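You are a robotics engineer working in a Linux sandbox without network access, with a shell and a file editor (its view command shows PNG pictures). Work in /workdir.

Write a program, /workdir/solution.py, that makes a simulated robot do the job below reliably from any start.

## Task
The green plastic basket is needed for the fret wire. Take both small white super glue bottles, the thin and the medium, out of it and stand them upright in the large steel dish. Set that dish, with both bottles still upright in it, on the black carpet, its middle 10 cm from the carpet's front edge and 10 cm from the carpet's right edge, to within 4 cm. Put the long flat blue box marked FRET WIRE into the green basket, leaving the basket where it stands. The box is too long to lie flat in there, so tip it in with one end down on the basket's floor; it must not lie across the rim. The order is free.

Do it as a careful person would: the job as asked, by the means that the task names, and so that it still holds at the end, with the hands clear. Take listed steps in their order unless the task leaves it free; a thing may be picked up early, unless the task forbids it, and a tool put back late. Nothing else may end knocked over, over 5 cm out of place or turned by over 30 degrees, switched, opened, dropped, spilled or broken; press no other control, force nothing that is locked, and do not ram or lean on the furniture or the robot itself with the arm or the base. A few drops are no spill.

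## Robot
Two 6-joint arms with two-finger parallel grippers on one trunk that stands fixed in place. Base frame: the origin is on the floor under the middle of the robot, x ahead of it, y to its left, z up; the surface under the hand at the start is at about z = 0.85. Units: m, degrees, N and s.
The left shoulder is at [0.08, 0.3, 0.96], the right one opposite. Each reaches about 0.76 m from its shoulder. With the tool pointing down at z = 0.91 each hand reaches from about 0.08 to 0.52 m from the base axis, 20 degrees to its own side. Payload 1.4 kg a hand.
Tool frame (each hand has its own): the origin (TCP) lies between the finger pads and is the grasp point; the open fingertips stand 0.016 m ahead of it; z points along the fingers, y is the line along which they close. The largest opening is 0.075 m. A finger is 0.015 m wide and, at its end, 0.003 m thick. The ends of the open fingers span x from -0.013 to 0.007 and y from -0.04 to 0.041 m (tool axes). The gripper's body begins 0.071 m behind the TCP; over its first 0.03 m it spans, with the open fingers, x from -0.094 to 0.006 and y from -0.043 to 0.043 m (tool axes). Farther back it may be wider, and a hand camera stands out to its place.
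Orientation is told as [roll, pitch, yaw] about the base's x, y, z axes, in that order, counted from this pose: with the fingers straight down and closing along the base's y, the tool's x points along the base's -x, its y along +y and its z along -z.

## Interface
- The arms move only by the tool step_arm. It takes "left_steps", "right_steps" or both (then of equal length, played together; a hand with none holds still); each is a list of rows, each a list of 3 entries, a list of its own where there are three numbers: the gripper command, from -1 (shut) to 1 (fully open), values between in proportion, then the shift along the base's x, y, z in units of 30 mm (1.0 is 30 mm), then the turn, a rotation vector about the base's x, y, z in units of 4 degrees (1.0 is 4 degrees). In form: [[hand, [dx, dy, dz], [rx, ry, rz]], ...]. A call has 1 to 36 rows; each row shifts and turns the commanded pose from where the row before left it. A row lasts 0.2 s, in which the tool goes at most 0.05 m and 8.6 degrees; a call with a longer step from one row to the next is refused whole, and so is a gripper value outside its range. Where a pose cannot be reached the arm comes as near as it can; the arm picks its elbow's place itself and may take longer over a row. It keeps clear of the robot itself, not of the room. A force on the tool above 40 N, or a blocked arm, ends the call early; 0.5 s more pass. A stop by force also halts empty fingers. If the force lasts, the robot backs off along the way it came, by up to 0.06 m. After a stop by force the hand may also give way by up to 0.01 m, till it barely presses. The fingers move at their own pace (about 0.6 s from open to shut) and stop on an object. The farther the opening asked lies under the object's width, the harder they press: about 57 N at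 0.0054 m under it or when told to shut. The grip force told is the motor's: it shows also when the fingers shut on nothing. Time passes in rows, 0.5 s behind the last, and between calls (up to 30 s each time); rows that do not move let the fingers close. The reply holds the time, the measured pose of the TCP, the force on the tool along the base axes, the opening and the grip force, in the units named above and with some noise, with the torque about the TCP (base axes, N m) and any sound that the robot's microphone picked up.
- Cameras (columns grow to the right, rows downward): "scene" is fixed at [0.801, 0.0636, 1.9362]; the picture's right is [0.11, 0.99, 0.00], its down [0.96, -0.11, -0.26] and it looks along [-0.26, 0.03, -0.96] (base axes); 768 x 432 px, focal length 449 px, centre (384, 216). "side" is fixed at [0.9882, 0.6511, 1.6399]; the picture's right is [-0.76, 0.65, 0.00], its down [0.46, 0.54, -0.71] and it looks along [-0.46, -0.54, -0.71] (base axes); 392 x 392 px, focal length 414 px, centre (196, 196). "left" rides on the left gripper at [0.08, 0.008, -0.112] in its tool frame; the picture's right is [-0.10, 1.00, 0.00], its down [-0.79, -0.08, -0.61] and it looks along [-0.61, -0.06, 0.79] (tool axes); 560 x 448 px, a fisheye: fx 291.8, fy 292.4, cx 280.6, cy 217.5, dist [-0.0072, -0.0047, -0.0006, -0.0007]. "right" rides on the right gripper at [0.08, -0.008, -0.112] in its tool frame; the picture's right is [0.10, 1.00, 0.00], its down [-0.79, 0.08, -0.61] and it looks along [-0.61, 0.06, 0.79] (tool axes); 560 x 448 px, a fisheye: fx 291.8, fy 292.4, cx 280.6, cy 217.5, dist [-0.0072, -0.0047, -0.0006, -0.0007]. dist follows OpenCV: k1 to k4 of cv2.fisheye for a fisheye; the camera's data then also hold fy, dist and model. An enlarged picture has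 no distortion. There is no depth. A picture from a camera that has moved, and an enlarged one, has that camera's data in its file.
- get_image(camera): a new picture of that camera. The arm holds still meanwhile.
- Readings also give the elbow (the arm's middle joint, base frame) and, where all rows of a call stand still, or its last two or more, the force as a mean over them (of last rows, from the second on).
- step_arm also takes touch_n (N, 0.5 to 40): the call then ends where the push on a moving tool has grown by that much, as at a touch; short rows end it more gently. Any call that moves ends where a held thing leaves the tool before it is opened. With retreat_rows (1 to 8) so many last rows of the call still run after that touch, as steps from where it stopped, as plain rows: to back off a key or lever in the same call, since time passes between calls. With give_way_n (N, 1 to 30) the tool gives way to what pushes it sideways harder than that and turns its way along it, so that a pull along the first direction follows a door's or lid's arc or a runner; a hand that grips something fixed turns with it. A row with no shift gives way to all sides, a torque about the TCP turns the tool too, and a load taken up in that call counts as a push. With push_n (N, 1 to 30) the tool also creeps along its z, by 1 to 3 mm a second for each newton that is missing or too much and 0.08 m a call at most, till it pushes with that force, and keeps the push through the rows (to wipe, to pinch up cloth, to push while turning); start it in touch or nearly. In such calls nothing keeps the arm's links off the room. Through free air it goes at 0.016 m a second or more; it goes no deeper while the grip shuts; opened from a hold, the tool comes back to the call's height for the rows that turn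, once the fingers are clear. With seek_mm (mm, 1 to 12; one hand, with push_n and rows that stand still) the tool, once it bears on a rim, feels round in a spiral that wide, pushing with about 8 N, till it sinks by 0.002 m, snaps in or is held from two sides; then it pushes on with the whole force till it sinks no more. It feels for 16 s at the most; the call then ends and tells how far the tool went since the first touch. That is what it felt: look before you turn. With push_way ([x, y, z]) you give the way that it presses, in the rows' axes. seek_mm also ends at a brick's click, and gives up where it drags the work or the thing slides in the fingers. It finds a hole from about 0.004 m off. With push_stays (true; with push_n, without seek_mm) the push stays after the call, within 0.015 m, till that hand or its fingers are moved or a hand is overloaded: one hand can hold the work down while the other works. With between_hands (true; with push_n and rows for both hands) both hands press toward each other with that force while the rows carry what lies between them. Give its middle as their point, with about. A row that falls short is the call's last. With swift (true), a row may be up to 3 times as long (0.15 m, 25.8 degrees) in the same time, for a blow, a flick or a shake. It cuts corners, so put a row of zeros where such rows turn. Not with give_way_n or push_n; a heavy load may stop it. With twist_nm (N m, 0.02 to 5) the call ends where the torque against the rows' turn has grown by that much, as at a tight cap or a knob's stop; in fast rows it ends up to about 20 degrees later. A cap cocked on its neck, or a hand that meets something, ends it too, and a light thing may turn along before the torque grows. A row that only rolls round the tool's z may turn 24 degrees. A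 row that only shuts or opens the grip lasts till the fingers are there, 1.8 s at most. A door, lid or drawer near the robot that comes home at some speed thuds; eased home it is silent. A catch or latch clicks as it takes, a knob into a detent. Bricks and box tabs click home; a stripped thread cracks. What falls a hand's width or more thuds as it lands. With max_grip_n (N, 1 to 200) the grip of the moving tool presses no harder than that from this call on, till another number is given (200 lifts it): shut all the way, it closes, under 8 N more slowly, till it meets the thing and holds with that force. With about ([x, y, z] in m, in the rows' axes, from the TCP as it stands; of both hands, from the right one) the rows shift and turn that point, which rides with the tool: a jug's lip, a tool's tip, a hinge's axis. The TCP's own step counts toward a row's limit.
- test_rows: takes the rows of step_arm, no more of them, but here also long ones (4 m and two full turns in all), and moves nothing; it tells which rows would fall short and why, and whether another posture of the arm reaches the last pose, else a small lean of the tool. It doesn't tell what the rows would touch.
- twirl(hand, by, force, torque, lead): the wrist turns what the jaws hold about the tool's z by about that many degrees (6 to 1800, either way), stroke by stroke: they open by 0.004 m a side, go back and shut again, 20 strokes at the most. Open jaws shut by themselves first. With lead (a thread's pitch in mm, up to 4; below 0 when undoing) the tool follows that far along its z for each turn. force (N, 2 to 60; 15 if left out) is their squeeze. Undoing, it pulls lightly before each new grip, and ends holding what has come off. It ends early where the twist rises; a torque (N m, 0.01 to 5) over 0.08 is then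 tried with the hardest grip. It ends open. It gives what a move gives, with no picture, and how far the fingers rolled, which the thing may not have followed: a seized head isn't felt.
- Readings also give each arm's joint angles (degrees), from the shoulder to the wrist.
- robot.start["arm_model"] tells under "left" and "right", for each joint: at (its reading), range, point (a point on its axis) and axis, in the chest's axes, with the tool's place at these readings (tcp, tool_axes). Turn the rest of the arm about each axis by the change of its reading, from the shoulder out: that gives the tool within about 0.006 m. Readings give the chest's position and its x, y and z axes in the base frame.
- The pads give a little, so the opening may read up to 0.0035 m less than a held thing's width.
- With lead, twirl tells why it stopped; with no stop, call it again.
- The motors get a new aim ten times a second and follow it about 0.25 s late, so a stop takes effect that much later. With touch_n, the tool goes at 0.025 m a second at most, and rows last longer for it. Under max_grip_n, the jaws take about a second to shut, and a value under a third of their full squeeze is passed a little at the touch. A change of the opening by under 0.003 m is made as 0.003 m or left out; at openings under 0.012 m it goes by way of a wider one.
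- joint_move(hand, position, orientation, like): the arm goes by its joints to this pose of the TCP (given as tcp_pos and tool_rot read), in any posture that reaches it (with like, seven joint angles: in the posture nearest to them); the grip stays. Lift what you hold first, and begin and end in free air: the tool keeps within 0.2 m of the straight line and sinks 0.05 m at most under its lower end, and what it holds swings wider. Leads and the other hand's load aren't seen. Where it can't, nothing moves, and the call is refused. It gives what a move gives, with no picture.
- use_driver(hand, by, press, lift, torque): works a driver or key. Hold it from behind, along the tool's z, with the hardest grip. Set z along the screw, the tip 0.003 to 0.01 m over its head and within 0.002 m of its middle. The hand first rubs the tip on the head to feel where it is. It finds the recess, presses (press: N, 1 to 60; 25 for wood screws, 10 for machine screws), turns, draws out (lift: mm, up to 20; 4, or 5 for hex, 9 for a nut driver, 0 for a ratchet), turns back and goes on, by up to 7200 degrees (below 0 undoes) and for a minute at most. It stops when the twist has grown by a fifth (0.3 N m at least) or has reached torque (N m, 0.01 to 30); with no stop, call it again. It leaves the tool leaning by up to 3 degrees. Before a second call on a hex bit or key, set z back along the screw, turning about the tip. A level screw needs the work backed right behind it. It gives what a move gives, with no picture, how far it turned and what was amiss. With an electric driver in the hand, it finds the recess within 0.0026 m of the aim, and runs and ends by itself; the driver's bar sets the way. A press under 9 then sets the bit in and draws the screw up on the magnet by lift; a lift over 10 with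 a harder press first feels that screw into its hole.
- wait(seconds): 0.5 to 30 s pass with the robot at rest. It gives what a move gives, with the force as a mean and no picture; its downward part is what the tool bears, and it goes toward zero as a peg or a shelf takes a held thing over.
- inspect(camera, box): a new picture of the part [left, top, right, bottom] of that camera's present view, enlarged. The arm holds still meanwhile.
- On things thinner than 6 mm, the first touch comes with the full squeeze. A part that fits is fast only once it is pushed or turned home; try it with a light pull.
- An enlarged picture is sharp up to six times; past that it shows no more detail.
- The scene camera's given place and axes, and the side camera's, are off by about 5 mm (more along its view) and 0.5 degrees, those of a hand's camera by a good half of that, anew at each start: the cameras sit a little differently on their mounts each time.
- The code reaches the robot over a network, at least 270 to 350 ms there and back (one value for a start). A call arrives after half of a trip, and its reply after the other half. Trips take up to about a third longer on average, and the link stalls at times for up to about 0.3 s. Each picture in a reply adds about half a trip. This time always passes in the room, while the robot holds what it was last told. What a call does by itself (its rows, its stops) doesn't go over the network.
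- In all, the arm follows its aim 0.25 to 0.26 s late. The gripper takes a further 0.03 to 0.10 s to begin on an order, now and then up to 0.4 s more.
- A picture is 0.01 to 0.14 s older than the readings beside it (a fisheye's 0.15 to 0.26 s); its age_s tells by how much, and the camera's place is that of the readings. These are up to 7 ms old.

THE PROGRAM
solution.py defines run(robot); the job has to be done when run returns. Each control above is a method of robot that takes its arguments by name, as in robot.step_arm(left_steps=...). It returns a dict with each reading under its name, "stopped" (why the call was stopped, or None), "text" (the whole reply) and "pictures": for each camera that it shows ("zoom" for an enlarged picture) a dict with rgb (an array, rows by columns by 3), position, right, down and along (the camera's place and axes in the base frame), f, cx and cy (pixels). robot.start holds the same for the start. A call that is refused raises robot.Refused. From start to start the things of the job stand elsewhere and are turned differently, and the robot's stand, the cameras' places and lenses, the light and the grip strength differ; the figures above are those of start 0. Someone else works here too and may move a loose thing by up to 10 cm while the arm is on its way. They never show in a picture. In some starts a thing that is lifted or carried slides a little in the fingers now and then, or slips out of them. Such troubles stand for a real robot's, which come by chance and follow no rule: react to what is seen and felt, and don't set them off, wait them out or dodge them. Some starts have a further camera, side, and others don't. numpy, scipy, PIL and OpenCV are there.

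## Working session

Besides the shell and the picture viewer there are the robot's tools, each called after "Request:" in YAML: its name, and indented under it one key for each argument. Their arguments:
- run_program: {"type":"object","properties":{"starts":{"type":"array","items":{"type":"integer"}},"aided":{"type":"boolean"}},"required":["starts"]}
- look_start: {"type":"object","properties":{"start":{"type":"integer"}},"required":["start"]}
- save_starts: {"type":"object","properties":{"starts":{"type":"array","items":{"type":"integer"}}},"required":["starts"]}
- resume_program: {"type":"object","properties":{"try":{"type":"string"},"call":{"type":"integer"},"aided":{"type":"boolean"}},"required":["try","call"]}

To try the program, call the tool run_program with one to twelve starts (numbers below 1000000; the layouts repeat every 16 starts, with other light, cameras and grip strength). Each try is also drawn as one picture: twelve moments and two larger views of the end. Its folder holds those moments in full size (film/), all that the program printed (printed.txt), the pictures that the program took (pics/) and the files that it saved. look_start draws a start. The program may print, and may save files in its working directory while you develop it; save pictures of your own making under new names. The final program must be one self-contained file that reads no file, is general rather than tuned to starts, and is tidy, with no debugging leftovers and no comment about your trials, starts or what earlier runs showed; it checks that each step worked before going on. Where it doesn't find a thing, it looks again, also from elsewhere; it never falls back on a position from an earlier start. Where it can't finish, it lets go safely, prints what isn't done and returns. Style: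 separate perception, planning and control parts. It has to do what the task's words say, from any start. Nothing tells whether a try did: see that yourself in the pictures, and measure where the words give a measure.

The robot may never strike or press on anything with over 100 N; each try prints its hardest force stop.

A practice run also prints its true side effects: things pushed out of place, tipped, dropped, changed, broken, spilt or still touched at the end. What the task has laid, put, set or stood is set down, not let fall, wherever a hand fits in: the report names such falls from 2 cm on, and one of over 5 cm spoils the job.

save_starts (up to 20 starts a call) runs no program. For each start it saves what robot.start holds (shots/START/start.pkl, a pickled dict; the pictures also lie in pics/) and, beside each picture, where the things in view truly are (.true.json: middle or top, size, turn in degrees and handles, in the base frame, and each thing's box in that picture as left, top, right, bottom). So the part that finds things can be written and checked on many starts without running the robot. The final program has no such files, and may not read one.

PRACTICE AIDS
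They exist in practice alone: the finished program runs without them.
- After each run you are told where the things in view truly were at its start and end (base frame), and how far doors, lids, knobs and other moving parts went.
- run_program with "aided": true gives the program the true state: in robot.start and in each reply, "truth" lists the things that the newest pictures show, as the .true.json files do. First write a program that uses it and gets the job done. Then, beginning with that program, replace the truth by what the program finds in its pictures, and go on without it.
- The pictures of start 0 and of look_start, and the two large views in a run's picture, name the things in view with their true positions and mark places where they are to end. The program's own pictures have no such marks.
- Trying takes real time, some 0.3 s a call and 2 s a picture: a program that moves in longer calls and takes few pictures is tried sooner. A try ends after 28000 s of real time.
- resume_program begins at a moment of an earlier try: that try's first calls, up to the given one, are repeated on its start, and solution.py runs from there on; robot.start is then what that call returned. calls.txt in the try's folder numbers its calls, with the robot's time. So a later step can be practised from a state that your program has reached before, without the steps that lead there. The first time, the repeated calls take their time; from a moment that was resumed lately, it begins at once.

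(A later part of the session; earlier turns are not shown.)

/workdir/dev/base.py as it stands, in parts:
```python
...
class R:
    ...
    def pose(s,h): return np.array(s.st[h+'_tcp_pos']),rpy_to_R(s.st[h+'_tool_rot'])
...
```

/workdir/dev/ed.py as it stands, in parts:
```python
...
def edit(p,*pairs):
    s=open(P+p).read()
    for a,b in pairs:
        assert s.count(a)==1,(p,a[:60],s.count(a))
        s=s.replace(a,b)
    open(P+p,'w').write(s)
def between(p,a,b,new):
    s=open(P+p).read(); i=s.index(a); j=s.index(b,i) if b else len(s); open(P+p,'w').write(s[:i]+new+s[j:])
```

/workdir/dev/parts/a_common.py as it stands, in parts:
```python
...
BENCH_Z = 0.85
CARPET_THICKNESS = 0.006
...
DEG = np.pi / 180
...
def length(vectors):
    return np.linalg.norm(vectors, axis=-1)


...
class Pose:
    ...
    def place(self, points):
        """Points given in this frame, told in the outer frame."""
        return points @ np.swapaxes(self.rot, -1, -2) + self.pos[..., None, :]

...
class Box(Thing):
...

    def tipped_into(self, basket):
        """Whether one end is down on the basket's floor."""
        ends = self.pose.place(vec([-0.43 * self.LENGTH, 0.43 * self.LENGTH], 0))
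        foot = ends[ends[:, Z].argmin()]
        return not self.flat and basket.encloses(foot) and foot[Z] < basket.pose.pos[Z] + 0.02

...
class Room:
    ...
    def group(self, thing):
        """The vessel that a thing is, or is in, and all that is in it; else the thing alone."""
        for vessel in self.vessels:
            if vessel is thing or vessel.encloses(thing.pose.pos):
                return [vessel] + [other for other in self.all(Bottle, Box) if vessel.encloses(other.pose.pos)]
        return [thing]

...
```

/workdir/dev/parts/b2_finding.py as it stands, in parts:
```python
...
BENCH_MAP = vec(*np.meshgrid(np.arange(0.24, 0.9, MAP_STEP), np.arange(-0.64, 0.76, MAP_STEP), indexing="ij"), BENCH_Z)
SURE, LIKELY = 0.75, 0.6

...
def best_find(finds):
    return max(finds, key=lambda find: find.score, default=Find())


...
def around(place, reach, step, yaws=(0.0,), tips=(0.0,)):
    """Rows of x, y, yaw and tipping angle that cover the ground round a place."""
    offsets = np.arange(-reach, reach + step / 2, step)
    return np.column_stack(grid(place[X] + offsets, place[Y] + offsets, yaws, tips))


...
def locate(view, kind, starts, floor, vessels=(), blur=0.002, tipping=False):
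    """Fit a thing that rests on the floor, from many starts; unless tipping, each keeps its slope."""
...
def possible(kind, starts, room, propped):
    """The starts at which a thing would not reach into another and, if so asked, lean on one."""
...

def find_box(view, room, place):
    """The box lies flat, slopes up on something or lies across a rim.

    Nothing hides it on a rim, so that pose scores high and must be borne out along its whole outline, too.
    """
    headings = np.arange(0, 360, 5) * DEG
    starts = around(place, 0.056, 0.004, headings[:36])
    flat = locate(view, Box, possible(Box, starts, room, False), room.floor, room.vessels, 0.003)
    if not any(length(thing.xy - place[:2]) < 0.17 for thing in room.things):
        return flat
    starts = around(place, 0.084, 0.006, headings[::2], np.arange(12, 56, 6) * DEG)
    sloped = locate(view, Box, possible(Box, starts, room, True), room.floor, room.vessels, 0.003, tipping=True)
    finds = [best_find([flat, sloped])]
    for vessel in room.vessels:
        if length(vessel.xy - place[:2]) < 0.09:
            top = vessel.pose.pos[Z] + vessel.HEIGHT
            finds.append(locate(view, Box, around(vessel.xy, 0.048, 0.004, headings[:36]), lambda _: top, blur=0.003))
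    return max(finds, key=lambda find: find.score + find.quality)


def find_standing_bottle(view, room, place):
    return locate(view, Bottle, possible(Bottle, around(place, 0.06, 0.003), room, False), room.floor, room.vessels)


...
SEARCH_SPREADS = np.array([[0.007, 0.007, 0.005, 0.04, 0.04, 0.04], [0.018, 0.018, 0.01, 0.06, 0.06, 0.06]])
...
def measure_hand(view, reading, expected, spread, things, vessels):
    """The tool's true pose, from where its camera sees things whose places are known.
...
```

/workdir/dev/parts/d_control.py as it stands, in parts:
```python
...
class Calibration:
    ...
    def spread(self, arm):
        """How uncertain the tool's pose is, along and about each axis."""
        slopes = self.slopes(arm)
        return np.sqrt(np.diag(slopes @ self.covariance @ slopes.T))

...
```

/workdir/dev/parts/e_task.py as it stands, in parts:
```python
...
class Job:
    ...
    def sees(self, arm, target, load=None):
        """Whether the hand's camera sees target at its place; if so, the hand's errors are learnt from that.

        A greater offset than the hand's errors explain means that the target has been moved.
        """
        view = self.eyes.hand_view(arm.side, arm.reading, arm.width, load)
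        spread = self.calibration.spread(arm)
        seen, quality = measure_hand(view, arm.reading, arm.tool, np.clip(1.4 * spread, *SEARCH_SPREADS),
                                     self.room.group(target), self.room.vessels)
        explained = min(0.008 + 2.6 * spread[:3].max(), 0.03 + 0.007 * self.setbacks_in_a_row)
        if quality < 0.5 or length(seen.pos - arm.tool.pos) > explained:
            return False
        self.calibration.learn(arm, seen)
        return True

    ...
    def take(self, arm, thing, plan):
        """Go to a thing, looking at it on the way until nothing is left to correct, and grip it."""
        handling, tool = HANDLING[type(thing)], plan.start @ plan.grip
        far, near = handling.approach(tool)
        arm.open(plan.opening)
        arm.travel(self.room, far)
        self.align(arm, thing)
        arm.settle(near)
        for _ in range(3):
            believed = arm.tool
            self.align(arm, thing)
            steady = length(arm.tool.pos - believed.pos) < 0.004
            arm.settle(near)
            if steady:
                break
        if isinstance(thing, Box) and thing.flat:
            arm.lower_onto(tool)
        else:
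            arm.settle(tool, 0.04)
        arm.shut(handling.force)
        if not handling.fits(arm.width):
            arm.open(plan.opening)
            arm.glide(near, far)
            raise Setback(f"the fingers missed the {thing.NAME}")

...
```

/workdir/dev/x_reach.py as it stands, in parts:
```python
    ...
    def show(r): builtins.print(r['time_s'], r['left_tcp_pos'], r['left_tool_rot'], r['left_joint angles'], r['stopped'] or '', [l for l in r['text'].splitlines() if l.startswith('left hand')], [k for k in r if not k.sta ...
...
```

```bash
cd /workdir && cat dev/parts/d_control.py; cat dev/ed.py; cat dev/build.sh
```

```text
# ======================================================================================
# Control: calibrating and moving the soft arms, gripping and setting down
# ======================================================================================

class Setback(Exception):
    """A step did not go as planned; the job looks again and plans anew."""


class Calibration:
    """A Kalman filter that learns, from the hand cameras, how the arms differ from their readings.

    An arm's twelve errors are the sum of a part that both arms share, as the scene camera is off,
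    of the arm's own part, and of a passing part that holds for the present posture alone.
    """

    SHARED = np.array([0.015, 0.015, 0.004] + [0.0] * 9)
    OWN = np.append([0.005] * 3 + [0.004] * 3, np.radians([0.7, 0.3, 0.3, 2.5, 2.8, 2.5]))
    PASSING = np.append([0.004, 0.004, 0.003] + [0.0] * 6, np.radians([1.2, 1.2, 1.8]))
    UNKNOWN = np.diag(np.concatenate([SHARED, OWN, OWN, PASSING]) ** 2)
    NOISE = np.diag(np.array([0.001] * 3 + [0.015] * 3) ** 2)

    def __init__(self):
        self.values, self.covariance = np.zeros(48), self.UNKNOWN

    @staticmethod
    def parts(side):
        return np.kron([1, side == "left", side == "right", 1], np.eye(12))

    def errors(self, side):
        return self.parts(side) @ self.values

    def slopes(self, arm):
        """How the tool's pose changes with each of the filter's values."""
        changed = [arm.nominal.adjusted(errors) for errors in self.errors(arm.side) + 1e-5 * np.eye(12)]
        moves = np.column_stack([arm.tool.nudge_to(kin.tool(arm.joints)) for kin in changed])
        return 1e5 * moves @ self.parts(arm.side)

    def spread(self, arm):
        """How uncertain the tool's pose is, along and about each axis."""
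        slopes = self.slopes(arm)
        return np.sqrt(np.diag(slopes @ self.covariance @ slopes.T))

    def learn(self, arm, seen):
        slopes = self.slopes(arm)
        gain = self.covariance @ slopes.T @ np.linalg.inv(slopes @ self.covariance @ slopes.T + self.NOISE)
        self.values = self.values + gain @ arm.tool.nudge_to(seen)
        self.covariance = self.covariance - gain @ slopes @ self.covariance

    def leave_posture(self):
        lasting = np.arange(48) < 36
        self.values = self.values * lasting
        self.covariance = self.covariance * np.outer(lasting, lasting) + self.UNKNOWN * ~lasting

    def doubt(self, earlier):
        """Forget what was learnt since an earlier state, and trust that one less."""
        self.values, self.covariance = earlier.values, earlier.covariance + 0.3 * self.UNKNOWN


class Arm:
    """One arm. Its joints trail their aim by a band of friction, so the aim is led by as much."""

    FRICTION_BAND = np.radians([0.22, 0.7, 0.35, 0.25, 0.33, 0.25])
    ROW_SECONDS, ROW_UNITS, MOST_ROWS = 0.2, np.array([0.03] * 3 + [4 * DEG] * 3), 36
    TURN_SPEED, ELBOW_LEVER = 24 * DEG, 0.2
    BORNE, ASTRAY = 0.009, 0.06

    def __init__(self, robot, side, calibration):
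        self.robot, self.side, self.calibration = robot, side, calibration
        self.nominal = Kinematics(robot.start["arm_model"][side], np.array(robot.start["chest position"]))
        self.read(robot.start)
        self.opening = self.width
        self.aim = self.joints
        self.lead = np.zeros(6)

    def read(self, reply):
        turned = Rotation.from_euler("xyz", reply[f"{self.side}_tool_rot"], degrees=True)
        self.reading = Pose(reply[f"{self.side}_tcp_pos"], turned.as_matrix() @ TOOL_DOWN)
        self.joints = self.nominal.joints(self.reading)
        self.width = reply[f"{self.side}_grip_width"]

    @property
    def kin(self):
        """The kinematics of the true arm, as far as its errors are known."""
        return self.nominal.adjusted(self.calibration.errors(self.side))

    @property
    def tool(self):
        return self.kin.tool(self.joints)

    @property
    def parked(self):
        return abs(self.joints - self.nominal.parked).max() < 5 * DEG

    def reaches(self, tools):
        miss = tools.nudge_to(self.kin.tool(self.kin.nearest(tools)))
        return length(miss[..., :3]).max() < 0.02 and length(miss[..., 3:]).max() < 12 * DEG

    def joints_for(self, tools):
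        if not self.reaches(tools):
            raise Setback(f"the {self.side} arm cannot reach the pose")
        return self.kin.nearest(tools)

    def send(self, steps, **options):
        """Play rows of shifts and turns, and make sure that the arm has followed them."""
        command = float(np.clip(2 * self.opening / FULL_OPENING - 1, -1, 1))
        rows = [[command, row[:3], row[3:]] for row in (steps / self.ROW_UNITS).tolist()]
        try:
            reply = self.robot.step_arm(**{f"{self.side}_steps": rows}, **options)
            self.read(reply)
            astray = length(self.reading.pos - self.nominal.tool(self.aim).pos) > self.ASTRAY
            trouble = reply["stopped"] or astray and "fell short of its aim"
        except self.robot.Refused as refusal:
            trouble = f"was refused a move ({refusal})"
        if trouble:
            self.aim = self.joints + self.lead
            raise Setback(f"the {self.side} arm {trouble}")

    def follow(self, path, speed, pressing=False):
        """Run along a path of joint angles, starting and ending gently, and slowly where the elbow would race.

        While pressing on something, the arm's falling short is not taken for an error of aim.
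        """
        def steps_along(joints):
            tools = self.nominal.tool(joints)
            return tools[:-1].nudge_to(tools[1:])

        steps = steps_along(path)
        strides = np.maximum(length(steps[:, :3]), self.ELBOW_LEVER * abs(np.diff(path[:, 2])))
        seconds = np.maximum(strides / speed, length(steps[:, 3:]) / self.TURN_SPEED)
        seconds = np.append(0, np.cumsum(seconds + 1e-6))
        share = np.linspace(0, 1, int(seconds[-1] / self.ROW_SECONDS) + 3)
        moments = seconds[-1] * (share - 0.4 * np.sin(2 * np.pi * share) / (2 * np.pi))
        wanted = np.column_stack([np.interp(moments, seconds, angles) for angles in path.T])
        aims, leads = [self.aim], [self.lead]
        for before, after in zip(wanted, wanted[1:]):
            leads.append(np.clip(leads[-1] + 4 * (after - before), -self.FRICTION_BAND, self.FRICTION_BAND))
            aims.append(np.clip(after + leads[-1], *self.nominal.limits.T))
        steps = steps_along(np.array(aims))
        for first in range(0, len(steps), self.MOST_ROWS):
            last = min(first + self.MOST_ROWS, len(steps))
            self.aim, self.lead = aims[last], leads[last]
            self.send(steps[first:last])
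        if not pressing:
            self.aim = self.aim + 0.5 * (self.joints + self.lead - self.aim)

    def trace(self, tools, speed):
        """Run through an array of tool poses."""
        self.follow(np.vstack([self.joints, self.joints_for(tools)[1:]]), speed)

    def glide(self, *stops, speed=0.05):
        """Go in straight lines through tool poses."""
        self.trace(line(self.tool, *stops), speed)

    def carry(self, tools):
        """Run through poses piece by piece, so that the sag under a load is made up for on the way."""
        for first in range(0, len(tools.pos) - 1, 6):
            self.trace(tools[first:first + 7], 0.05)

    def settle(self, target, speed=0.06):
        """Glide to a pose, and correct what the friction and the weight of a load leave over."""
        for _ in range(4):
            self.glide(target, speed=speed)
            miss = length(self.tool.pos - target.pos)
            if miss < 0.0025:
                break
            if miss > 0.025 and self.opening > 0:
                raise Setback(f"the {self.side} arm is held back")

    def travel(self, room, end, load=None, speed=0.12):
        """Go through free air to a tool pose, or with None to the parking place; load is the balls of what is held."""
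        self.calibration.leave_posture()
        shape = Hand.shape(max(self.width, self.opening))
        if load is not None:
            shape = np.vstack([shape, load])
        joints = self.nominal.parked if end is None else self.joints_for(end)
        path = free_path(self.kin, room, shape, self.joints, joints)
        if path is None:
            raise Setback(f"the {self.side} arm finds no clear way")
        self.follow(path, speed)

    def lift(self, height, speed=0.07):
        self.follow(self.kin.lift(self.joints, height), speed)

    def open(self, opening):
        self.opening = opening
        self.send(np.zeros((1, 6)))

    def shut(self, force):
        self.opening = 0.0
        self.send(np.zeros((2, 6)), max_grip_n=force)

    def holds(self):
        """Whether there is something between the shut fingers, once they have come to rest."""
        if self.opening == 0:
            with suppress(Setback):
                self.send(np.zeros((5, 6)))
        return self.opening == 0 and self.width > 0.0015

    def feel_down(self, start, deepest, sag=0.0):
        """Go down from the pose start in small steps until something bears the hand.

        The arm then falls short of its aim: by its friction, and by the sag that a load had caused.
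        """
        wanted = self.joints
        for depth in np.arange(0.008, deepest + sag, 0.004):
            below = start.shifted(-depth * UP)
            path = joint_line(wanted, self.joints_for(below))
            self.follow(path, 0.02, pressing=True)
            wanted = path[-1]
            if self.tool.pos[Z] - below.pos[Z] > self.BORNE + sag:
                eased = 0.7 * self.BORNE / (self.BORNE + sag)
                self.follow(joint_line(wanted, wanted + eased * (self.joints - wanted)), 0.02, pressing=True)
                self.aim = self.joints + self.lead
                return
        raise Setback(f"the {self.side} hand feels no ground")

    def lower_onto(self, target, sag=0.0):
        """Lower the tool to target and on, until something bears it."""
        above = target.shifted(0.014 * UP)
        self.settle(above, speed=0.04)
        self.feel_down(above, 0.044, sag)


P='/workdir/dev/parts/'
def edit(p,*pairs):
    s=open(P+p).read()
    for a,b in pairs:
        assert s.count(a)==1,(p,a[:60],s.count(a))
        s=s.replace(a,b)
    open(P+p,'w').write(s)
def between(p,a,b,new):
    s=open(P+p).read(); i=s.index(a); j=s.index(b,i) if b else len(s); open(P+p,'w').write(s[:i]+new+s[j:])
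cd /workdir/dev
cat parts/a_common.py parts/b_perception.py parts/b2_finding.py > ../solution.py
printf '\n\n' >> ../solution.py
cat parts/c_planning.py parts/d_control.py parts/e_task.py >> ../solution.py
[ "$1" = final ] || cat wrap.py $2 >> ../solution.py
python3 -m py_compile ../solution.py && wc -l ../solution.py
```

```bash
cd /workdir && python3 - <<'E'
import sys; sys.path.insert(0,'dev')
from ed import *
between('b2_finding.py','def find_box(','def find_standing_bottle','''def find_box(view, room, place):
    """The box lies flat, slopes up on something or lies across a rim, where all its outline must show."""
    headings = np.arange(0, 360, 5) * DEG
    starts = around(place, 0.056, 0.004, headings[:36])
    finds = [locate(view, Box, possible(Box, starts, room, False), room.floor, room.vessels, 0.003)]
    if any(length(thing.xy - place[:2]) < 0.17 for thing in room.things):
        starts = possible(Box, around(place, 0.084, 0.006, headings[::2], np.arange(12, 56, 6) * DEG), room, True)
        finds.append(locate(view, Box, starts, room.floor, room.vessels, 0.003, tipping=True))
    for vessel in room.vessels:
        if length(vessel.xy - place[:2]) < 0.09:
            top = vessel.pose.pos[Z] + vessel.HEIGHT
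            across = locate(view, Box, around(vessel.xy, 0.048, 0.004, headings[:36]), lambda _: top, blur=0.003)
            if across.quality > WHOLE:
                finds.append(across)
    return best_find(finds)


''')
edit('b2_finding.py',('SURE, LIKELY = 0.75, 0.6','WHOLE, SURE, LIKELY = 0.89, 0.75, 0.6'))
edit('a_common.py',('''    def tipped_into(self, basket):''','''    @property
    def on_ground(self):
        return self.flat and self.pose.pos[Z] < BENCH_Z + 2 * CARPET_THICKNESS

    def tipped_into(self, basket):'''))
edit('e_task.py',('if isinstance(thing, Box) and thing.flat:','if isinstance(thing, Box) and thing.on_ground:'),
('''        spread = self.calibration.spread(arm)
        seen, quality = measure_hand(view, arm.reading, arm.tool, np.clip(1.4 * spread, *SEARCH_SPREADS),
                                     self.room.group(target), self.room.vessels)
''','''        spread = self.calibration.spread(arm)
        plainest_first = sorted(self.room.group(target), key=lambda thing: not isinstance(thing, Box))
        seen, quality = measure_hand(view, arm.reading, arm.tool, np.clip(1.4 * spread, *SEARCH_SPREADS),
                                     plainest_first, self.room.vessels)
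'''))
E
sh dev/build.sh; cat dev/x_rim.py; cat dev/parts/b_perception.py
```

```text
2142 ../solution.py

# lay the box across the rim the first time, then let the program deal with it
_box_rest = box_rest; _count = [0]
def _across(basket, quarter):
    return basket.pose @ Pose(rot=turn(Z, quarter * np.pi / 2 + _twist)) @ Pose([_shift, 0, Basket.HEIGHT])
_rng = np.random.default_rng(int(time.time())); _twist = _rng.uniform(-.25, .25); _shift = _rng.uniform(-.007, .007)
box_rest = _across
_attempt = Job.attempt
def _attempt2(job, thing, plan):
    global box_rest
    _attempt(job, thing, plan)
    if isinstance(thing, Box) and not job.setbacks_in_a_row: box_rest = _box_rest
Job.attempt = _attempt2
MOST_STEPS = 10
# ======================================================================================
# Perception: finding the things by fitting their outlines to the pictures
# ======================================================================================

def soft(value, width):
    """A soft step from 0 to 1 round value = 0."""
    return 0.5 + 0.5 * np.tanh(value / width)


class View:
    """A picture with its camera, its colour classes and its edges."""

    WOOD = np.log([154.0, 125.0, 87.0])

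    def __init__(self, picture, balance=0.0):
        self.picture, self.balance = picture, balance
        self.camera = Pose(picture["position"], np.column_stack([picture[k] for k in ("right", "down", "along")]))
        self.rgb = cv2.GaussianBlur(picture["rgb"].astype(np.float32), (0, 0), 0.8)
        self.free = np.ones(self.rgb.shape[:2], np.float32)
        self.fields = {}

    def pixels(self, points):
        """Pixels, as complex numbers, of points given in the camera's frame."""
        across, depth = points[..., X] + 1j * points[..., Y], points[..., Z]
        if "dist" in self.picture:
            angle = np.arctan2(abs(across), depth)
            flat = across / (abs(across) + 1e-9) * angle * np.polyval([*self.picture["dist"][::-1], 1], angle**2)
        else:
            flat = across / np.maximum(depth, 1e-3)
        f, cx, cy = (self.picture[k] for k in ("f", "cx", "cy"))
        return flat.real * f + cx - 0.5 + 1j * (flat.imag * self.picture.get("fy", f) + cy - 0.5)

    def project(self, points):
        return self.pixels((points - self.camera.pos) @ self.camera.rot)

    def scale(self, point):
        """Pixels to the metre at a point."""
        return self.picture["f"] / length(point - self.camera.pos)

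    @staticmethod
    def sample(image, pixels):
        """An image's values at pixels; nought outside it."""
        flat = pixels.astype(np.complex64).ravel()
        padded = np.concatenate([flat, np.zeros(-len(flat) % 1024, np.complex64)])
        values = cv2.remap(image, padded.view(np.float32).reshape(-1, 1024, 2), None, cv2.INTER_LINEAR)
        return values.reshape(len(padded), -1)[:len(flat)].reshape(pixels.shape + image.shape[2:])

    def hide(self, points, margin):
        """Leave out the part of the picture that the hull of these points covers."""
        pixels = self.project(points)
        hull = cv2.convexHull(np.column_stack([pixels.real, pixels.imag]).clip(-3000, 3000).astype(np.int32))
        cv2.fillConvexPoly(self.free, hull, 0)
        cv2.polylines(self.free, [hull], True, 0, 2 * margin)

    def bench_balance(self):
        """The camera's colour cast and brightness, as logarithms, judged by the wooden bench."""
        bench = vec(*grid(np.arange(0.36, 0.72, 0.005), np.arange(-0.5, 0.5, 0.005), [BENCH_Z]))
        seen = np.log(self.sample(self.rgb, self.project(bench)) + 6)
        wooden = (seen[:, 0] - seen[:, 2] > 0.3) & (seen[:, 0] > seen[:, 1]) & (seen[:, 1] > np.log(50))
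        return np.median(seen[wooden], 0) - self.WOOD if wooden.sum() > 50 else 0.0

    def colour(self, name):
        """How much each pixel belongs to a colour class, from 0 to 1."""
        red, green, blue = np.moveaxis(np.log(self.rgb + 6) - np.float32(self.balance), -1, 0)
        brightness = green - self.WOOD[1]
        greenness = soft(np.minimum(green - red - 0.12, green - blue - 0.1), 0.08)
        woodness = soft(np.minimum(red - blue - 0.27, 2 * (red - green)), 0.08)
        classes = {
            "green": lambda: greenness,
            "blue": lambda: soft(np.minimum(blue - red - 0.22, 2 * (blue - green) - 0.1), 0.1),
            "wood": lambda: woodness,
            "not wood": lambda: 1 - woodness,
            "dark": lambda: (1 - woodness) * (1 - greenness) * soft(-0.55 - brightness, 0.2),
            "pale": lambda: (1 - woodness) * soft(red - green + 0.2, 0.08) * soft(brightness + 0.75, 0.2),
        }
        return classes[name]().astype(np.float32)

    @staticmethod
    def gradient(image):
        return (cv2.Sobel(image, cv2.CV_32F, 1, 0) + 1j * cv2.Sobel(image, cv2.CV_32F, 0, 1)) / 8

    def edges(self):
        """Thin edges whose size tells how clear they are and whose phase is twice their normal's angle."""
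        doubled = (self.gradient(2 * np.sqrt(self.rgb + 10)) ** 2).mean(-1)
        strength = np.sqrt(abs(doubled)).astype(np.float32)
        rows, columns = np.indices(strength.shape)
        here, step = columns + 1j * rows, np.exp(0.5j * np.angle(doubled))
        crest = strength >= np.maximum(self.sample(strength, here + step), self.sample(strength, here - step))
        faint = 0.1 + 2 * np.median(strength)
        return crest * doubled / (strength**2 + faint**2) * np.maximum(abs(step.real), abs(step.imag))

    def evidence(self, cue, pixels, normals, blur):
        """How well an outline with these outward normals is borne out: 1 at best, 0 by chance."""
        blur = 2 ** (np.round(2 * np.log2(max(blur, 1.0))) / 2)
        if cue not in self.fields:
            field = self.edges() if cue == "edge" else -self.gradient(self.colour(cue))
            self.fields[cue] = np.dstack([field.real, field.imag]).astype(np.float32) * self.free[..., None]
        if (cue, blur) not in self.fields:
            width = blur if cue == "edge" else np.hypot(blur, 0.9)
            self.fields[cue, blur] = cv2.GaussianBlur(self.fields[cue], (0, 0), blur) * np.float32(2.5 * width)
        field = self.sample(self.fields[cue, blur], pixels)
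        phase = normals**2 if cue == "edge" else normals
        return field[..., 0] * phase.real + field[..., 1] * phase.imag


class Frustum:
    """A convex body between two level rings, each given by its height, half sizes and corner radius."""

    def __init__(self, low, high, spacing):
        half_x, half_y, corner = high[1:]
        arc = np.linspace(0, 1, max(int(np.pi / 2 * corner / spacing), 3) + 1)
        angle, sign_x, sign_y = [], [], []
        for quarter, (a, b) in enumerate(((1, 1), (-1, 1), (-1, -1), (1, -1))):
            count = int(2 * ((half_y if quarter % 2 else half_x) - corner) / spacing)
            slide = np.linspace(1, -1, count + 2)[1:-1]
            angle += [(quarter + arc) * np.pi / 2, np.full(count, (quarter + 1) * np.pi / 2)]
            sign_x += [np.full(len(arc), a), a * (np.ones(count) if quarter % 2 else slide)]
            sign_y += [np.full(len(arc), b), b * (slide if quarter % 2 else np.ones(count))]
        angle, sign_x, sign_y = map(np.concatenate, (angle, sign_x, sign_y))
        self.low, self.high = (vec(sign_x * (x - r) + r * np.cos(angle), sign_y * (y - r) + r * np.sin(angle), z)
                               for z, x, y, r in (low, high))
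        spans = length(np.roll(self.high, -1, 0) - np.roll(self.high, 1, 0)) / 2
        self.along = vec(-np.sin(angle), np.cos(angle)) * spans[:, None]
        self.normal = np.cross(self.along, self.high - self.low)
        self.rungs = (np.arange(max(int((high[0] - low[0]) / spacing), 1)) + 0.5)[:, None]

    @classmethod
    def round(cls, low_z, low_radius, high_z, high_radius, spacing):
        return cls((low_z,) + (low_radius,) * 3, (high_z,) + (high_radius,) * 3, spacing)

    def facing(self, eye):
        return eye @ self.normal.T > (self.low * self.normal).sum(-1)

    def rim(self, eye, upper):
        """Points, strokes, sense (0 inside the silhouette) and visibility of one ring."""
        points, sign = (self.high, 1.0) if upper else (self.low, -1.0)
        facing, over = self.facing(eye), sign * (eye[..., Z, None] - points[:, Z]) > 0
        shape = facing.shape + (3,)
        return (np.broadcast_to(points, shape), np.broadcast_to(self.along, shape),
                sign * (over * 1.0 - facing), over | facing)

    def flanks(self, eye):
        """The same for the two lines where the side turns away from the eye."""
        facing = self.facing(eye) * 1.0
        change = facing - np.roll(facing, -1, -1)
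        parts = []
        for sign in (1.0, -1.0):
            index = (sign * change).argmax(-1)
            low, step = self.low[index, None], (self.high - self.low)[index, None] / len(self.rungs)
            points = low + self.rungs * step
            seen = np.broadcast_to(change.any(-1)[..., None], points.shape[:-1])
            parts.append((points, np.broadcast_to(step, points.shape), sign * seen, seen))
        return parts

    def outline(self, eye):
        return [self.rim(eye, True), self.rim(eye, False), *self.flanks(eye)]


class Looks:
    """What a kind of thing looks like: its bodies, its colour and how telling that colour is."""

    def __init__(self, colour, colour_weight, *bodies):
        self.colour, self.colour_weight, self.bodies = colour, colour_weight, bodies

    def parts(self, eye):
        return [part for body in self.bodies for part in body.outline(eye)]

    def outline(self, eye):
        """Points, strokes, sense and visibility of all the parts together."""
        return [np.concatenate(arrays, axis) for arrays, axis in zip(zip(*self.parts(eye)), (-2, -2, -1, -1))]


class DishLooks(Looks):
    """The outer wall mirrors the bench, so only the rim bounds the colour; the floor's edge shows, too."""

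    def parts(self, eye):
        wall, inside = self.bodies
        rim, *rest = wall.outline(eye)
        points, strokes, sense, _ = inside.rim(eye, False)
        floor = (points, strokes, sense, ~hidden_by(Dish(Pose()), points, eye))
        return [(*rim[:2], np.ones(rim[2].shape), rim[3])] + [(p, s, 0 * k, v) for p, s, k, v in rest + [floor]]


class CarpetLooks(Looks):
    """Only the two edges that meet at the carpet's front right corner are traced."""

    def parts(self, eye):
        run, shape = np.arange(0.004, 0.3, 0.008), eye.shape[:-1] + (74, 3)
        points = np.vstack([vec(run, 0), vec(0, run)])
        strokes = np.repeat([[0.008, 0, 0], [0, -0.008, 0]], len(run), 0)
        return [(np.broadcast_to(points, shape), np.broadcast_to(strokes, shape),
                 np.ones(shape[:-1]), np.ones(shape[:-1], bool))]


def hidden_by(vessel, points, eye):
    """Whether the wall of the basket or the dish lies between points and the eye."""
    rise = vessel.pose.pos[Z] + vessel.HEIGHT - points[..., Z]
    ray = eye[..., None, :] - points
    crossing = points + ray * (rise / np.maximum(ray[..., Z], 1e-6))[..., None]
    return (rise > 0) & (vessel.encloses(points) != vessel.encloses(crossing))


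LOOKS = {
    Carpet: CarpetLooks("dark", 0.8),
    Basket: Looks("green", 0.7, Frustum((0.0, 0.0627, 0.0485, 0.005), (0.0695, 0.065, 0.05, 0.007), 0.005)),
    Dish: DishLooks("not wood", 0.3, Frustum.round(0.015, 0.066, 0.0423, 0.0743, 0.006),
                    Frustum.round(0.0135, 0.063, 0.042, 0.072, 0.006)),
    Bottle: Looks("pale", 0.3, Frustum.round(0.0, 0.0143, 0.0525, 0.0143, 0.005),
                  Frustum.round(0.0585, 0.0097, 0.074, 0.0097, 0.005),
                  Frustum.round(0.074, 0.0038, 0.1115, 0.0026, 0.005)),
    Box: Looks("blue", 0.6, Frustum((0.0, 0.0793, 0.0246, 0.0005), (0.0133, 0.0793, 0.0246, 0.0005), 0.005)),
}


class Trace:
    """A thing's outline in a view, for a pose of the thing and of the camera, or arrays of them."""

    def __init__(self, view, thing, camera, vessels=()):
        self.view, self.looks = view, LOOKS[type(thing)]
        self.in_camera = camera.inverse() @ thing.pose
        self.points, strokes, sense, seen = self.looks.outline(self.in_camera.inverse().pos)
        for vessel in vessels:
            seen = seen & ~hidden_by(vessel, thing.pose.place(self.points), camera.pos)
        self.pixels = view.pixels(self.in_camera.place(self.points))
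        tangents = view.pixels(self.in_camera.place(self.points + 0.1 * strokes)) - self.pixels
        self.scale = view.picture["f"] / np.median(length(self.in_camera.pos))
        self.normals = 1j * tangents / (abs(tangents) + 1e-9) * np.where(sense < 0, -1, 1)
        self.weights = 10 * abs(tangents) / self.scale * seen * view.sample(view.free, self.pixels)
        self.bounding = sense != 0

    def evidence(self, blur, offsets=0.0):
        """The evidence at each point of the outline, moved outward by offsets; both are in metres."""
        pixels = self.pixels + offsets * self.scale * self.normals
        edge, colour = (self.view.evidence(cue, pixels, self.normals, blur * self.scale)
                        for cue in ("edge", self.looks.colour))
        share = self.looks.colour_weight
        return (1 - share) * edge.clip(-1, 1) + share * colour.clip(-1, 1) * self.bounding

    def score(self, blur):
        """The length of outline that is borne out, less a share of all that ought to show."""
        return ((self.evidence(blur) - 0.15) * self.weights).sum(-1)

    def quality(self, within=0.0012):
        """The share of the visible outline along which there is clear evidence close by."""
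        near = self.evidence(0.0005, np.linspace(-within, within, 5)[:, None]).max(0)
        return ((near > 0.22) * self.weights).sum() / (self.weights.sum() + 0.01)


class Fit:
    """Adjusts parameters until the outlines of things lie on the edges in pictures.

    arrange(parameters) gives, for each sighting, the view, the thing, the camera's pose and the
    vessels that may hide the thing. The parameters are expected within spread of their centre.
    """

    def __init__(self, arrange, spread, centre=None):
        self.arrange, self.spread = arrange, np.array(spread, float)
        self.centre = centre

    def traces(self, values):
        return [Trace(*sighting) for sighting in self.arrange(values)]

    def score(self, values, blur):
        total = sum(trace.score(blur) for trace in self.traces(values))
        return total if self.centre is None else total - 0.004 * length((values - self.centre) / self.spread) ** 2

    def refine(self, start, reach):
        """Search across the outlines, first within reach and then ever closer."""
        values, centre = np.array(start, float), start if self.centre is None else self.centre
        for reach in np.append(np.geomspace(reach, 0.0007, int(2 * np.log2(reach / 0.0005)) + 1), 0.0007):
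            rows, pulls = [np.eye(len(values))], [(centre - values) / self.spread]
            nudged = self.arrange(values + np.diag(self.spread) * 1e-3)
            for trace, (view, thing, camera, _) in zip(self.traces(values), nudged):
                moved = view.pixels((camera.inverse() @ thing.pose).place(trace.points)) - trace.pixels
                slopes = (moved * trace.normals.conj()).real.T * 1e3 / trace.scale
                offsets = np.linspace(-2.5, 2.5, 21)[:, None] * reach
                votes = np.maximum(trace.evidence(reach / 3, offsets), 0) ** 3 * np.exp(-0.5 * (offsets / reach) ** 2)
                total = votes.sum(0) + 1e-9
                trust = np.sqrt(trace.weights / 0.015 * total / (total + 0.1)) / (0.0003 + 0.3 * reach)
                rows.append(slopes * trust[:, None])
                pulls.append((votes * offsets).sum(0) / total * trust)
            values += self.spread * np.linalg.lstsq(np.vstack(rows), np.concatenate(pulls), rcond=None)[0]
        return values

    def best(self, starts, blur, tries=4):
        """Refine the most promising of many starts, and give the best outcome with its score."""
        scores = np.concatenate([self.score(part, blur) for part in np.array_split(starts, len(starts) // 2000 + 1)])
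        outcomes = []
        while len(outcomes) < tries and np.isfinite(scores.max()):
            start = starts[scores.argmax()]
            scores[length((starts - start) / self.spread) < 0.7] = -np.inf
            outcomes.append(self.refine(start, 1.2 * blur))
        scores = [self.score(values, 0.0007) for values in outcomes]
        return outcomes[np.argmax(scores)], max(scores)
```

```bash
cd /workdir && ls runs | tail -60 | tr '\n' ' '; timeout 500 python3 dev/t20.py '027*' 2
```

```text
010_start52 011_start15 011_start44 011_start5 012_start5 013_start21 013_start41 013_start7 014_start0 014_start10 014_start13 014_start18 014_start3 014_start8 015_start100 015_start102 015_start107 015_start109 015_start110 015_start112 015_start97 015_start98 016_start5 017_start107 017_start114 017_start116 017_start119 017_start120 017_start125 018_start109 019_start109 020_start109 021_start109 022_start109 023_start109 023_start113 023_start127 023_start141 024_start208 024_start209 024_start210 024_start211 024_start212 024_start213 024_start214 024_start215 025_start214 026_start214 027_start134 027_start137 027_start138 027_start140 027_start213 027_start214 028_start100 028_start107 028_start109 028_start137 028_start5 028_start97 027_start134 tilt 29 ok s0.101 q0.89 t0 [ -7  -9 -42] | s0.241 q0.93 t37 [1 1 9] | s0.173 q0.79 t0 [ 4 -5 28]
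027_start137 tilt 29 ok s0.040 q0.95 t0 [  1 -27 -42] | s0.160 q0.91 t29 [ 0 -1  0] | s0.199 q0.81 t0 [ 0 -6 28]
027_start137 tilt 29 ok s0.042 q0.95 t0 [  1 -24 -42] | s0.169 q0.85 t37 [1 4 8] | s0.203 q0.81 t0 [ 1 -5 28]
027_start138 tilt 29 ok s0.047 q0.84 t0 [ -5 -32 -42] | s0.196 q0.95 t39 [  0 -13  11] | s0.174 q0.85 t0 [ 2 -6 28]
027_start140 tilt 29 ok s0.073 q0.91 t0 [ -2 -19 -42] | s0.262 q0.88 t48 [ 0  1 19] | s0.200 q0.83 t0 [ 1 -7 28]
027_start213 tilt 29 ok s0.108 q0.88 t0 [-14   5 -42] | s0.252 q0.96 t31 [0 1 2] | s0.141 q0.75 t0 [  6 -10  28]
027_start214 tilt 29 ok s0.101 q0.94 t0 [ -7  -2 -42] | s0.252 q0.97 t29 [0 0 0] | s0.182 q0.81 t0 [ 4 -9 28]
```

```bash
cd /workdir && sh dev/build.sh x x_rim.py
```

```text
2156 ../solution.py
```

Request:
run_program:
  starts: [107,97,137]
  aided: true

```text
start 107: the program ran to its end; ended at 398 s after 180 calls; force stops 0; side effects: none; picture: runs/029_start107/film.png
truly, at the start (base frame, m): thin super glue bottle middle [0.452, 0.101, 0.883], turned -90.0 degrees; parts dish top [0.513, -0.152, 0.864], turned -93.0 degrees; medium super glue bottle middle [0.452, 0.041, 0.883], turned -90.0 degrees; steel parts dish middle [0.513, -0.152, 0.871], turned -93.0 degrees; black bench carpet top [0.74, 0.3, 0.856], turned -90.0 degrees; fret wire box middle [0.489, 0.271, 0.857], turned -162.0 degrees; used battery box middle [0.452, 0.071, 0.885], turned -90.0 degrees; glue nozzle cap middle [0.452, 0.101, 0.94], turned -90.0 degrees; glue nozzle cap middle [0.452, 0.041, 0.938], turned -90.0 degrees
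truly, at the end (base frame, m): thin super glue bottle middle [0.657, 0.167, 0.899], turned 169.0 degrees; parts dish top [0.677, 0.182, 0.87], turned -76.0 degrees; medium super glue bottle middle [0.701, 0.206, 0.899], turned -176.0 degrees; steel parts dish middle [0.677, 0.182, 0.877], turned -76.0 degrees; black bench carpet top [0.74, 0.3, 0.856], turned -90.0 degrees; fret wire box middle [0.453, 0.059, 0.899], turned -180.0 degrees; used battery box middle [0.452, 0.071, 0.885], turned -90.0 degrees
truly, parts that move: multimeter dial turns from 0 (shut) to 180 (open) degrees: 0 at the start, 0 to 0 on the way, 0 at the end
The job is done.

start 97: the program ran to its end; ended at 550 s after 241 calls; force stops 0; side effects: none; picture: runs/029_start97/film.png
truly, at the start (base frame, m): thin super glue bottle middle [0.502, -0.008, 0.883], turned -90.0 degrees; parts dish top [0.565, -0.23, 0.864], turned -26.0 degrees; medium super glue bottle middle [0.502, -0.068, 0.883], turned -90.0 degrees; steel parts dish middle [0.565, -0.23, 0.871], turned -26.0 degrees; black bench carpet top [0.79, 0.3, 0.856], turned -90.0 degrees; fret wire box middle [0.467, 0.331, 0.857], turned 121.0 degrees; used battery box middle [0.502, -0.038, 0.885], turned -90.0 degrees; glue nozzle cap middle [0.502, -0.068, 0.938], turned -90.0 degrees; glue nozzle cap middle [0.502, -0.008, 0.94], turned -90.0 degrees
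truly, at the end (base frame, m): thin super glue bottle middle [0.706, 0.193, 0.899], turned 156.0 degrees; parts dish top [0.729, 0.187, 0.87], turned -29.0 degrees; medium super glue bottle middle [0.748, 0.16, 0.899], turned -155.0 degrees; steel parts dish middle [0.729, 0.187, 0.877], turned -29.0 degrees; black bench carpet top [0.79, 0.3, 0.856], turned -90.0 degrees; fret wire box middle [0.505, -0.027, 0.899], turned -180.0 degrees; used battery box middle [0.502, -0.038, 0.885], turned -90.0 degrees
truly, parts that move: multimeter dial turns from 0 (shut) to 180 (open) degrees: 0 at the start, 0 to 0 on the way, 0 at the end
Setback: the left arm stopped in row 7 (left hand): the held thing left the tool; the comm
The job is done.

start 137: the program ran to its end; ended at 386 s after 173 calls; force stops 0; side effects: none; picture: runs/029_start137/film.png
truly, at the start (base frame, m): thin super glue bottle middle [0.452, 0.068, 0.883], turned -90.0 degrees; parts dish top [0.477, -0.186, 0.864], turned 146.0 degrees; medium super glue bottle middle [0.452, 0.008, 0.883], turned -90.0 degrees; steel parts dish middle [0.477, -0.186, 0.871], turned 146.0 degrees; black bench carpet top [0.74, 0.3, 0.856], turned -90.0 degrees; fret wire box middle [0.401, 0.411, 0.857], turned -118.0 degrees; used battery box middle [0.452, 0.038, 0.885], turned -90.0 degrees; glue nozzle cap middle [0.452, 0.068, 0.94], turned -90.0 degrees; glue nozzle cap middle [0.452, 0.008, 0.938], turned -90.0 degrees
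truly, at the end (base frame, m): thin super glue bottle middle [0.66, 0.178, 0.899], turned 156.0 degrees; parts dish top [0.687, 0.189, 0.87], turned 153.0 degrees; medium super glue bottle middle [0.709, 0.209, 0.899], turned 174.0 degrees; steel parts dish middle [0.687, 0.189, 0.877], turned 153.0 degrees; black bench carpet top [0.74, 0.3, 0.856], turned -90.0 degrees; fret wire box middle [0.454, 0.027, 0.899], turned 180.0 degrees; used battery box middle [0.452, 0.038, 0.885], turned -90.0 degrees
truly, parts that move: multimeter dial turns from 0 (shut) to 180 (open) degrees: 0 at the start, 0 to 0 on the way, 0 at the end
The job is done.
```

```bash
cd /workdir && python3 dev/summ.py '029*'; cat runs/029_start97/printed.txt
```

```text
029_start97 
  bottle R m-1.62 a10/.92 a3/.91 a10/.91 b-2 down(0,0,0,0,0) 
  bottle R m-0.19 a7/.95 a3/.84 a3/.97 b-1 down(0,0,0,0,0) 
  dish R m-3.67 top0.872 a1/.83 a0/.78 b4 down(2,2,2,0,0) 
  dish L m-1.47 top0.878 a17/.86 a2/.81 <call 123 carry<carry_dish<move stopped in row 7 (left hand): slip; the > <S:left arm stopped in row 7 (left hand): slip; t> 
  dish L m-1.87 top0.878 a20/.79 a1/.81 b0 down(3,3,3,0,0) 
  box L m-1.35 a5/.97 a2/.93 a1/.93 b-0 g0.2/0.87 a2/.95 b3 down(0,0,0,1,0) 
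  box R m-0.92 a10/.92 a2/.95 a2/.94 g0.1/0.68 a0/.80 b3 down(0,0,0,35,0) <The job is done.>
029_start107 
  bottle R m-1.42 a16/.94 a2/.82 a7/.97 b-0 down(0,1,0,0,0) 
  bottle R m-0.22 a5/.95 a1/.75 a2/.86 b-3 down(1,0,0,0,0) 
  dish L m-1.21 top0.878 a18/.81 a1/.83 b-7 down(5,5,5,0,0) 
  box L m-0.77 a5/.97 a5/.95 a1/.95 b-2 g0.2/0.76 a2/.95 b2 down(0,0,0,1,0) 
  box L m-2.73 a0/.90 a1/.86 a0/.89 g-0.9/0.92 a0/.25NO <confirms True> b0 down(0,0,0,35,0) <The job is done.>
029_start137 
  bottle R m-1.10 a9/.96 a1/.83 a8/.98 b-0 down(0,0,0,0,0) 
  bottle R m-0.19 a4/.94 a1/.79 a3/.86 b2 down(1,0,0,0,0) 
  dish L m-1.53 top0.878 a9/.86 a2/.78 b-7 down(4,4,4,0,0) 
  box L m-0.92 a7/.85 a7/.95 a2/.92 b5 g0.7/0.95 a19/.82 b1 down(0,0,0,3,0) 
  box L m-0.67 a16/.85 a7/.92 a1/.92 g0.5/0.95 a1/.81 b1 down(0,0,0,36,0) <The job is done.>
Setback: the left arm stopped in row 7 (left hand): the held thing left the tool; the comm
The job is done.
```

```bash
cd /workdir && sh dev/build.sh && cat dev/wrap.py
```

```text
2142 ../solution.py


# ---------------- dev wrapper ----------------
import pickle, time, sys, builtins
np.set_printoptions(precision=3, suppress=True, linewidth=200)
LOG = []
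_dbg = open('debug.txt', 'w'); _steps = open('steps.txt', 'w')
def print(*a, **k):
    builtins.print(*a, **k, file=_dbg, flush=True)
    if str(a[0]).startswith(('Setback', 'Giving', 'Not done', 'The job')): builtins.print(str(a[0])[:90])
BAL = {}
def _brief(truth):
    return ' | '.join(f"{t['name'][:4]} {t['centre']} y{t['yaw']:.0f} t{t['tilt']}" for t in truth or [] if 'centre' in t and any(n in t['name'] for n in ('glue bottle', 'steel', 'battery box', 'fret'))).replace(', ', ' ')
class Spy:
    def __init__(s, robot): s.r = robot; s.start = robot.start; s.Refused = robot.Refused; s.tag = ''; s.n = 0; s.last = None
    def step_arm(s, **k):
        s.n += 1; r = s.r.step_arm(**k); side = 'left' if 'left_steps' in k else 'right'; s.last = r.get('truth')
        f = sys._getframe(1); names = []
        while f and f.f_code.co_name not in ('work', 'run'):
            if f.f_code.co_name not in ('send', 'follow', 'trace', 'g', 'glide'): names.append(f.f_code.co_name)
            f = f.f_back
        builtins.print(s.n, side[0], '<'.join(names[:3]), len(k[side + '_steps']), 't%.0f' % r['time_s'], np.array(r[side + '_tcp_pos']), 'w%.4f' % r[side + '_grip_width'], 'F', np.array(r[side + '_force']).round(0), (r['stopped'] or '')[:70], '#', _brief(s.last), file=_steps, flush=True)
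        if 'out of reach' in r['text']: print('   REACH call', s.n, '<'.join(names[:3]), [l for l in r['text'].splitlines() if 'out of reach' in l][0][:200])
        if r['stopped']: print('   STOP call', s.n, '<'.join(names[:3]), r['stopped'][:75], 'w', r[side + '_grip_width'])
        return r
    def keep(s, reply, name, **k):
        p = dict(reply['pictures'][name]); p['rgb'] = cv2.imencode('.png', p['rgb'])[1]
        LOG.append(dict(tag=s.tag, camera=name, pic=p, truth=reply.get('truth'), call=s.n, **k)); return reply
    def get_image(s, camera): s.n += 1; return s.keep(s.r.get_image(camera=camera), camera)
    def inspect(s, camera, box): s.n += 1; return s.keep(s.r.inspect(camera=camera, box=box), 'zoom')
    def truth(s, tag):
        if s.last: print('   TRUE', tag, _brief(s.last))
def _wrap(cls, name, before=None, after=None):
    f = getattr(cls, name) if cls else globals()[name]
    def g(*a, **k):
        if before: before(*a, **k)
        r = f(*a, **k)
        if after: after(r, *a, **k)
        return r
    setattr(cls, name, g) if cls else globals().__setitem__(name, g)
def _told(r, job):
    print('SURVEY call', SPY.n, ' '.join('%s%s%s' % (t.NAME[:3], t.xy, '' if t.pose.rot[2, 2] > .999 else 't%.0f' % np.degrees(np.arccos(t.pose.rot[2, 2]))) for t in job.room.things), 'goal', job.room.carpet.goal[:2])
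    LOG.append(dict(tag='room', camera='', bare=job.bare, errors=job.calibration.values, things=[(type(t).__name__, np.array(t.pose.pos), np.array(t.pose.rot)) for t in job.room.things + [job.room.carpet]]))
    for e in LOG[::-1]:
        if e['camera'] == 'scene':
            if e['truth']: print('   TRUE', _brief(e['truth']))
            break
def _plan(step, job):
    if not step: return
    thing, plan = step; a = plan.start @ plan.grip; b = plan.goal @ plan.grip; k = job.arms[plan.side].kin
    print('PLAN', thing.NAME, plan.side, 'merit %.2f' % plan.merit, 'open', plan.opening, 'tilt %.0f' % np.degrees(np.arccos(-a.rot[2, 2])), np.degrees(k.joints(a)).round(), '->', plan.goal.pos, 't%.0f' % np.degrees(np.arccos(min(1, plan.goal.rot[2, 2]))), np.degrees(k.joints(b)).round(), '' if plan.route is None else 'top %.3f' % plan.route.pos[:, 2].max(), 'cpu %.0f' % time.process_time())
_seen = {}
def _measured(r, view, reading, expected, spread, things, vessels): _seen.update(r=r, d=expected.nudge_to(r[0]), spread=spread)
def _aligned(r, job, arm, target, *a, **k):
    e = arm.reading.nudge_to(_seen['r'][0])
    print('   align', target.NAME, 'ok' if r else 'NO', (e[:3] * 1000).round(), np.degrees(e[3:]).round(1), 'change %.1f' % (1000 * length(_seen['d'][:3])), 'q %.2f' % _seen['r'][1], 'left %.1f' % (1000 * length(arm.tool.pos - _seen['r'][0].pos)))
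    LOG[-1].update(tag='align ' + target.NAME, reading=(np.array(arm.reading.pos), np.array(arm.reading.rot)), width=arm.width, side=arm.side, ok=r,
                   error=(e[:3], e[3:]), things=[(type(t).__name__, np.array(t.pose.pos), np.array(t.pose.rot)) for t in job.room.things])
def _gripped(r, view, reading, kind, grip):
    d = grip.inverse().nudge_to(r[0].inverse()); print('   grip', (d[:3] * 1000).round(1), np.degrees(d[4]).round(1), 'q %.2f' % r[1])
_wrap(Job, 'survey', lambda j: setattr(SPY, 'tag', 'survey'), _told)
_wrap(Job, 'work', lambda j: BAL.update(j.eyes.balances))
_wrap(Job, 'choose', None, _plan)
_wrap(Job, 'sees', None, _aligned)
_wrap(None, 'measure_hand', None, _measured)
_wrap(None, 'measure_grip', None, _gripped)
_wrap(Eyes, 'confirms', None, lambda r, *a: print('   confirms', r))
_wrap(Arm, 'shut', None, lambda r, a, f: (print('   width', a.width), SPY.truth('shut')))
_wrap(Arm, 'feel_down', lambda a, *x, **k: a.opening == 0 and SPY.truth('above'), lambda r, a, s, *x, **k: (print('   borne at %.4f' % (a.tool.pos[2] - s.pos[2] + .014)), a.opening == 0 and SPY.truth('down')))
_wrap(Job, 'withdraw', lambda j: SPY.truth('setback'))
_wrap(Job, 'put_back', lambda j, a, *x: print('   PUT BACK', repr(sys.exc_info()[1])[:80], a.width))
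_run = run
def run(robot):
    global SPY
    SPY = Spy(robot)
    try: _run(SPY)
    finally:
        LOG.append(dict(tag='end', camera='', balances=BAL))
        pickle.dump(LOG, open('log.pkl', 'wb'))
```

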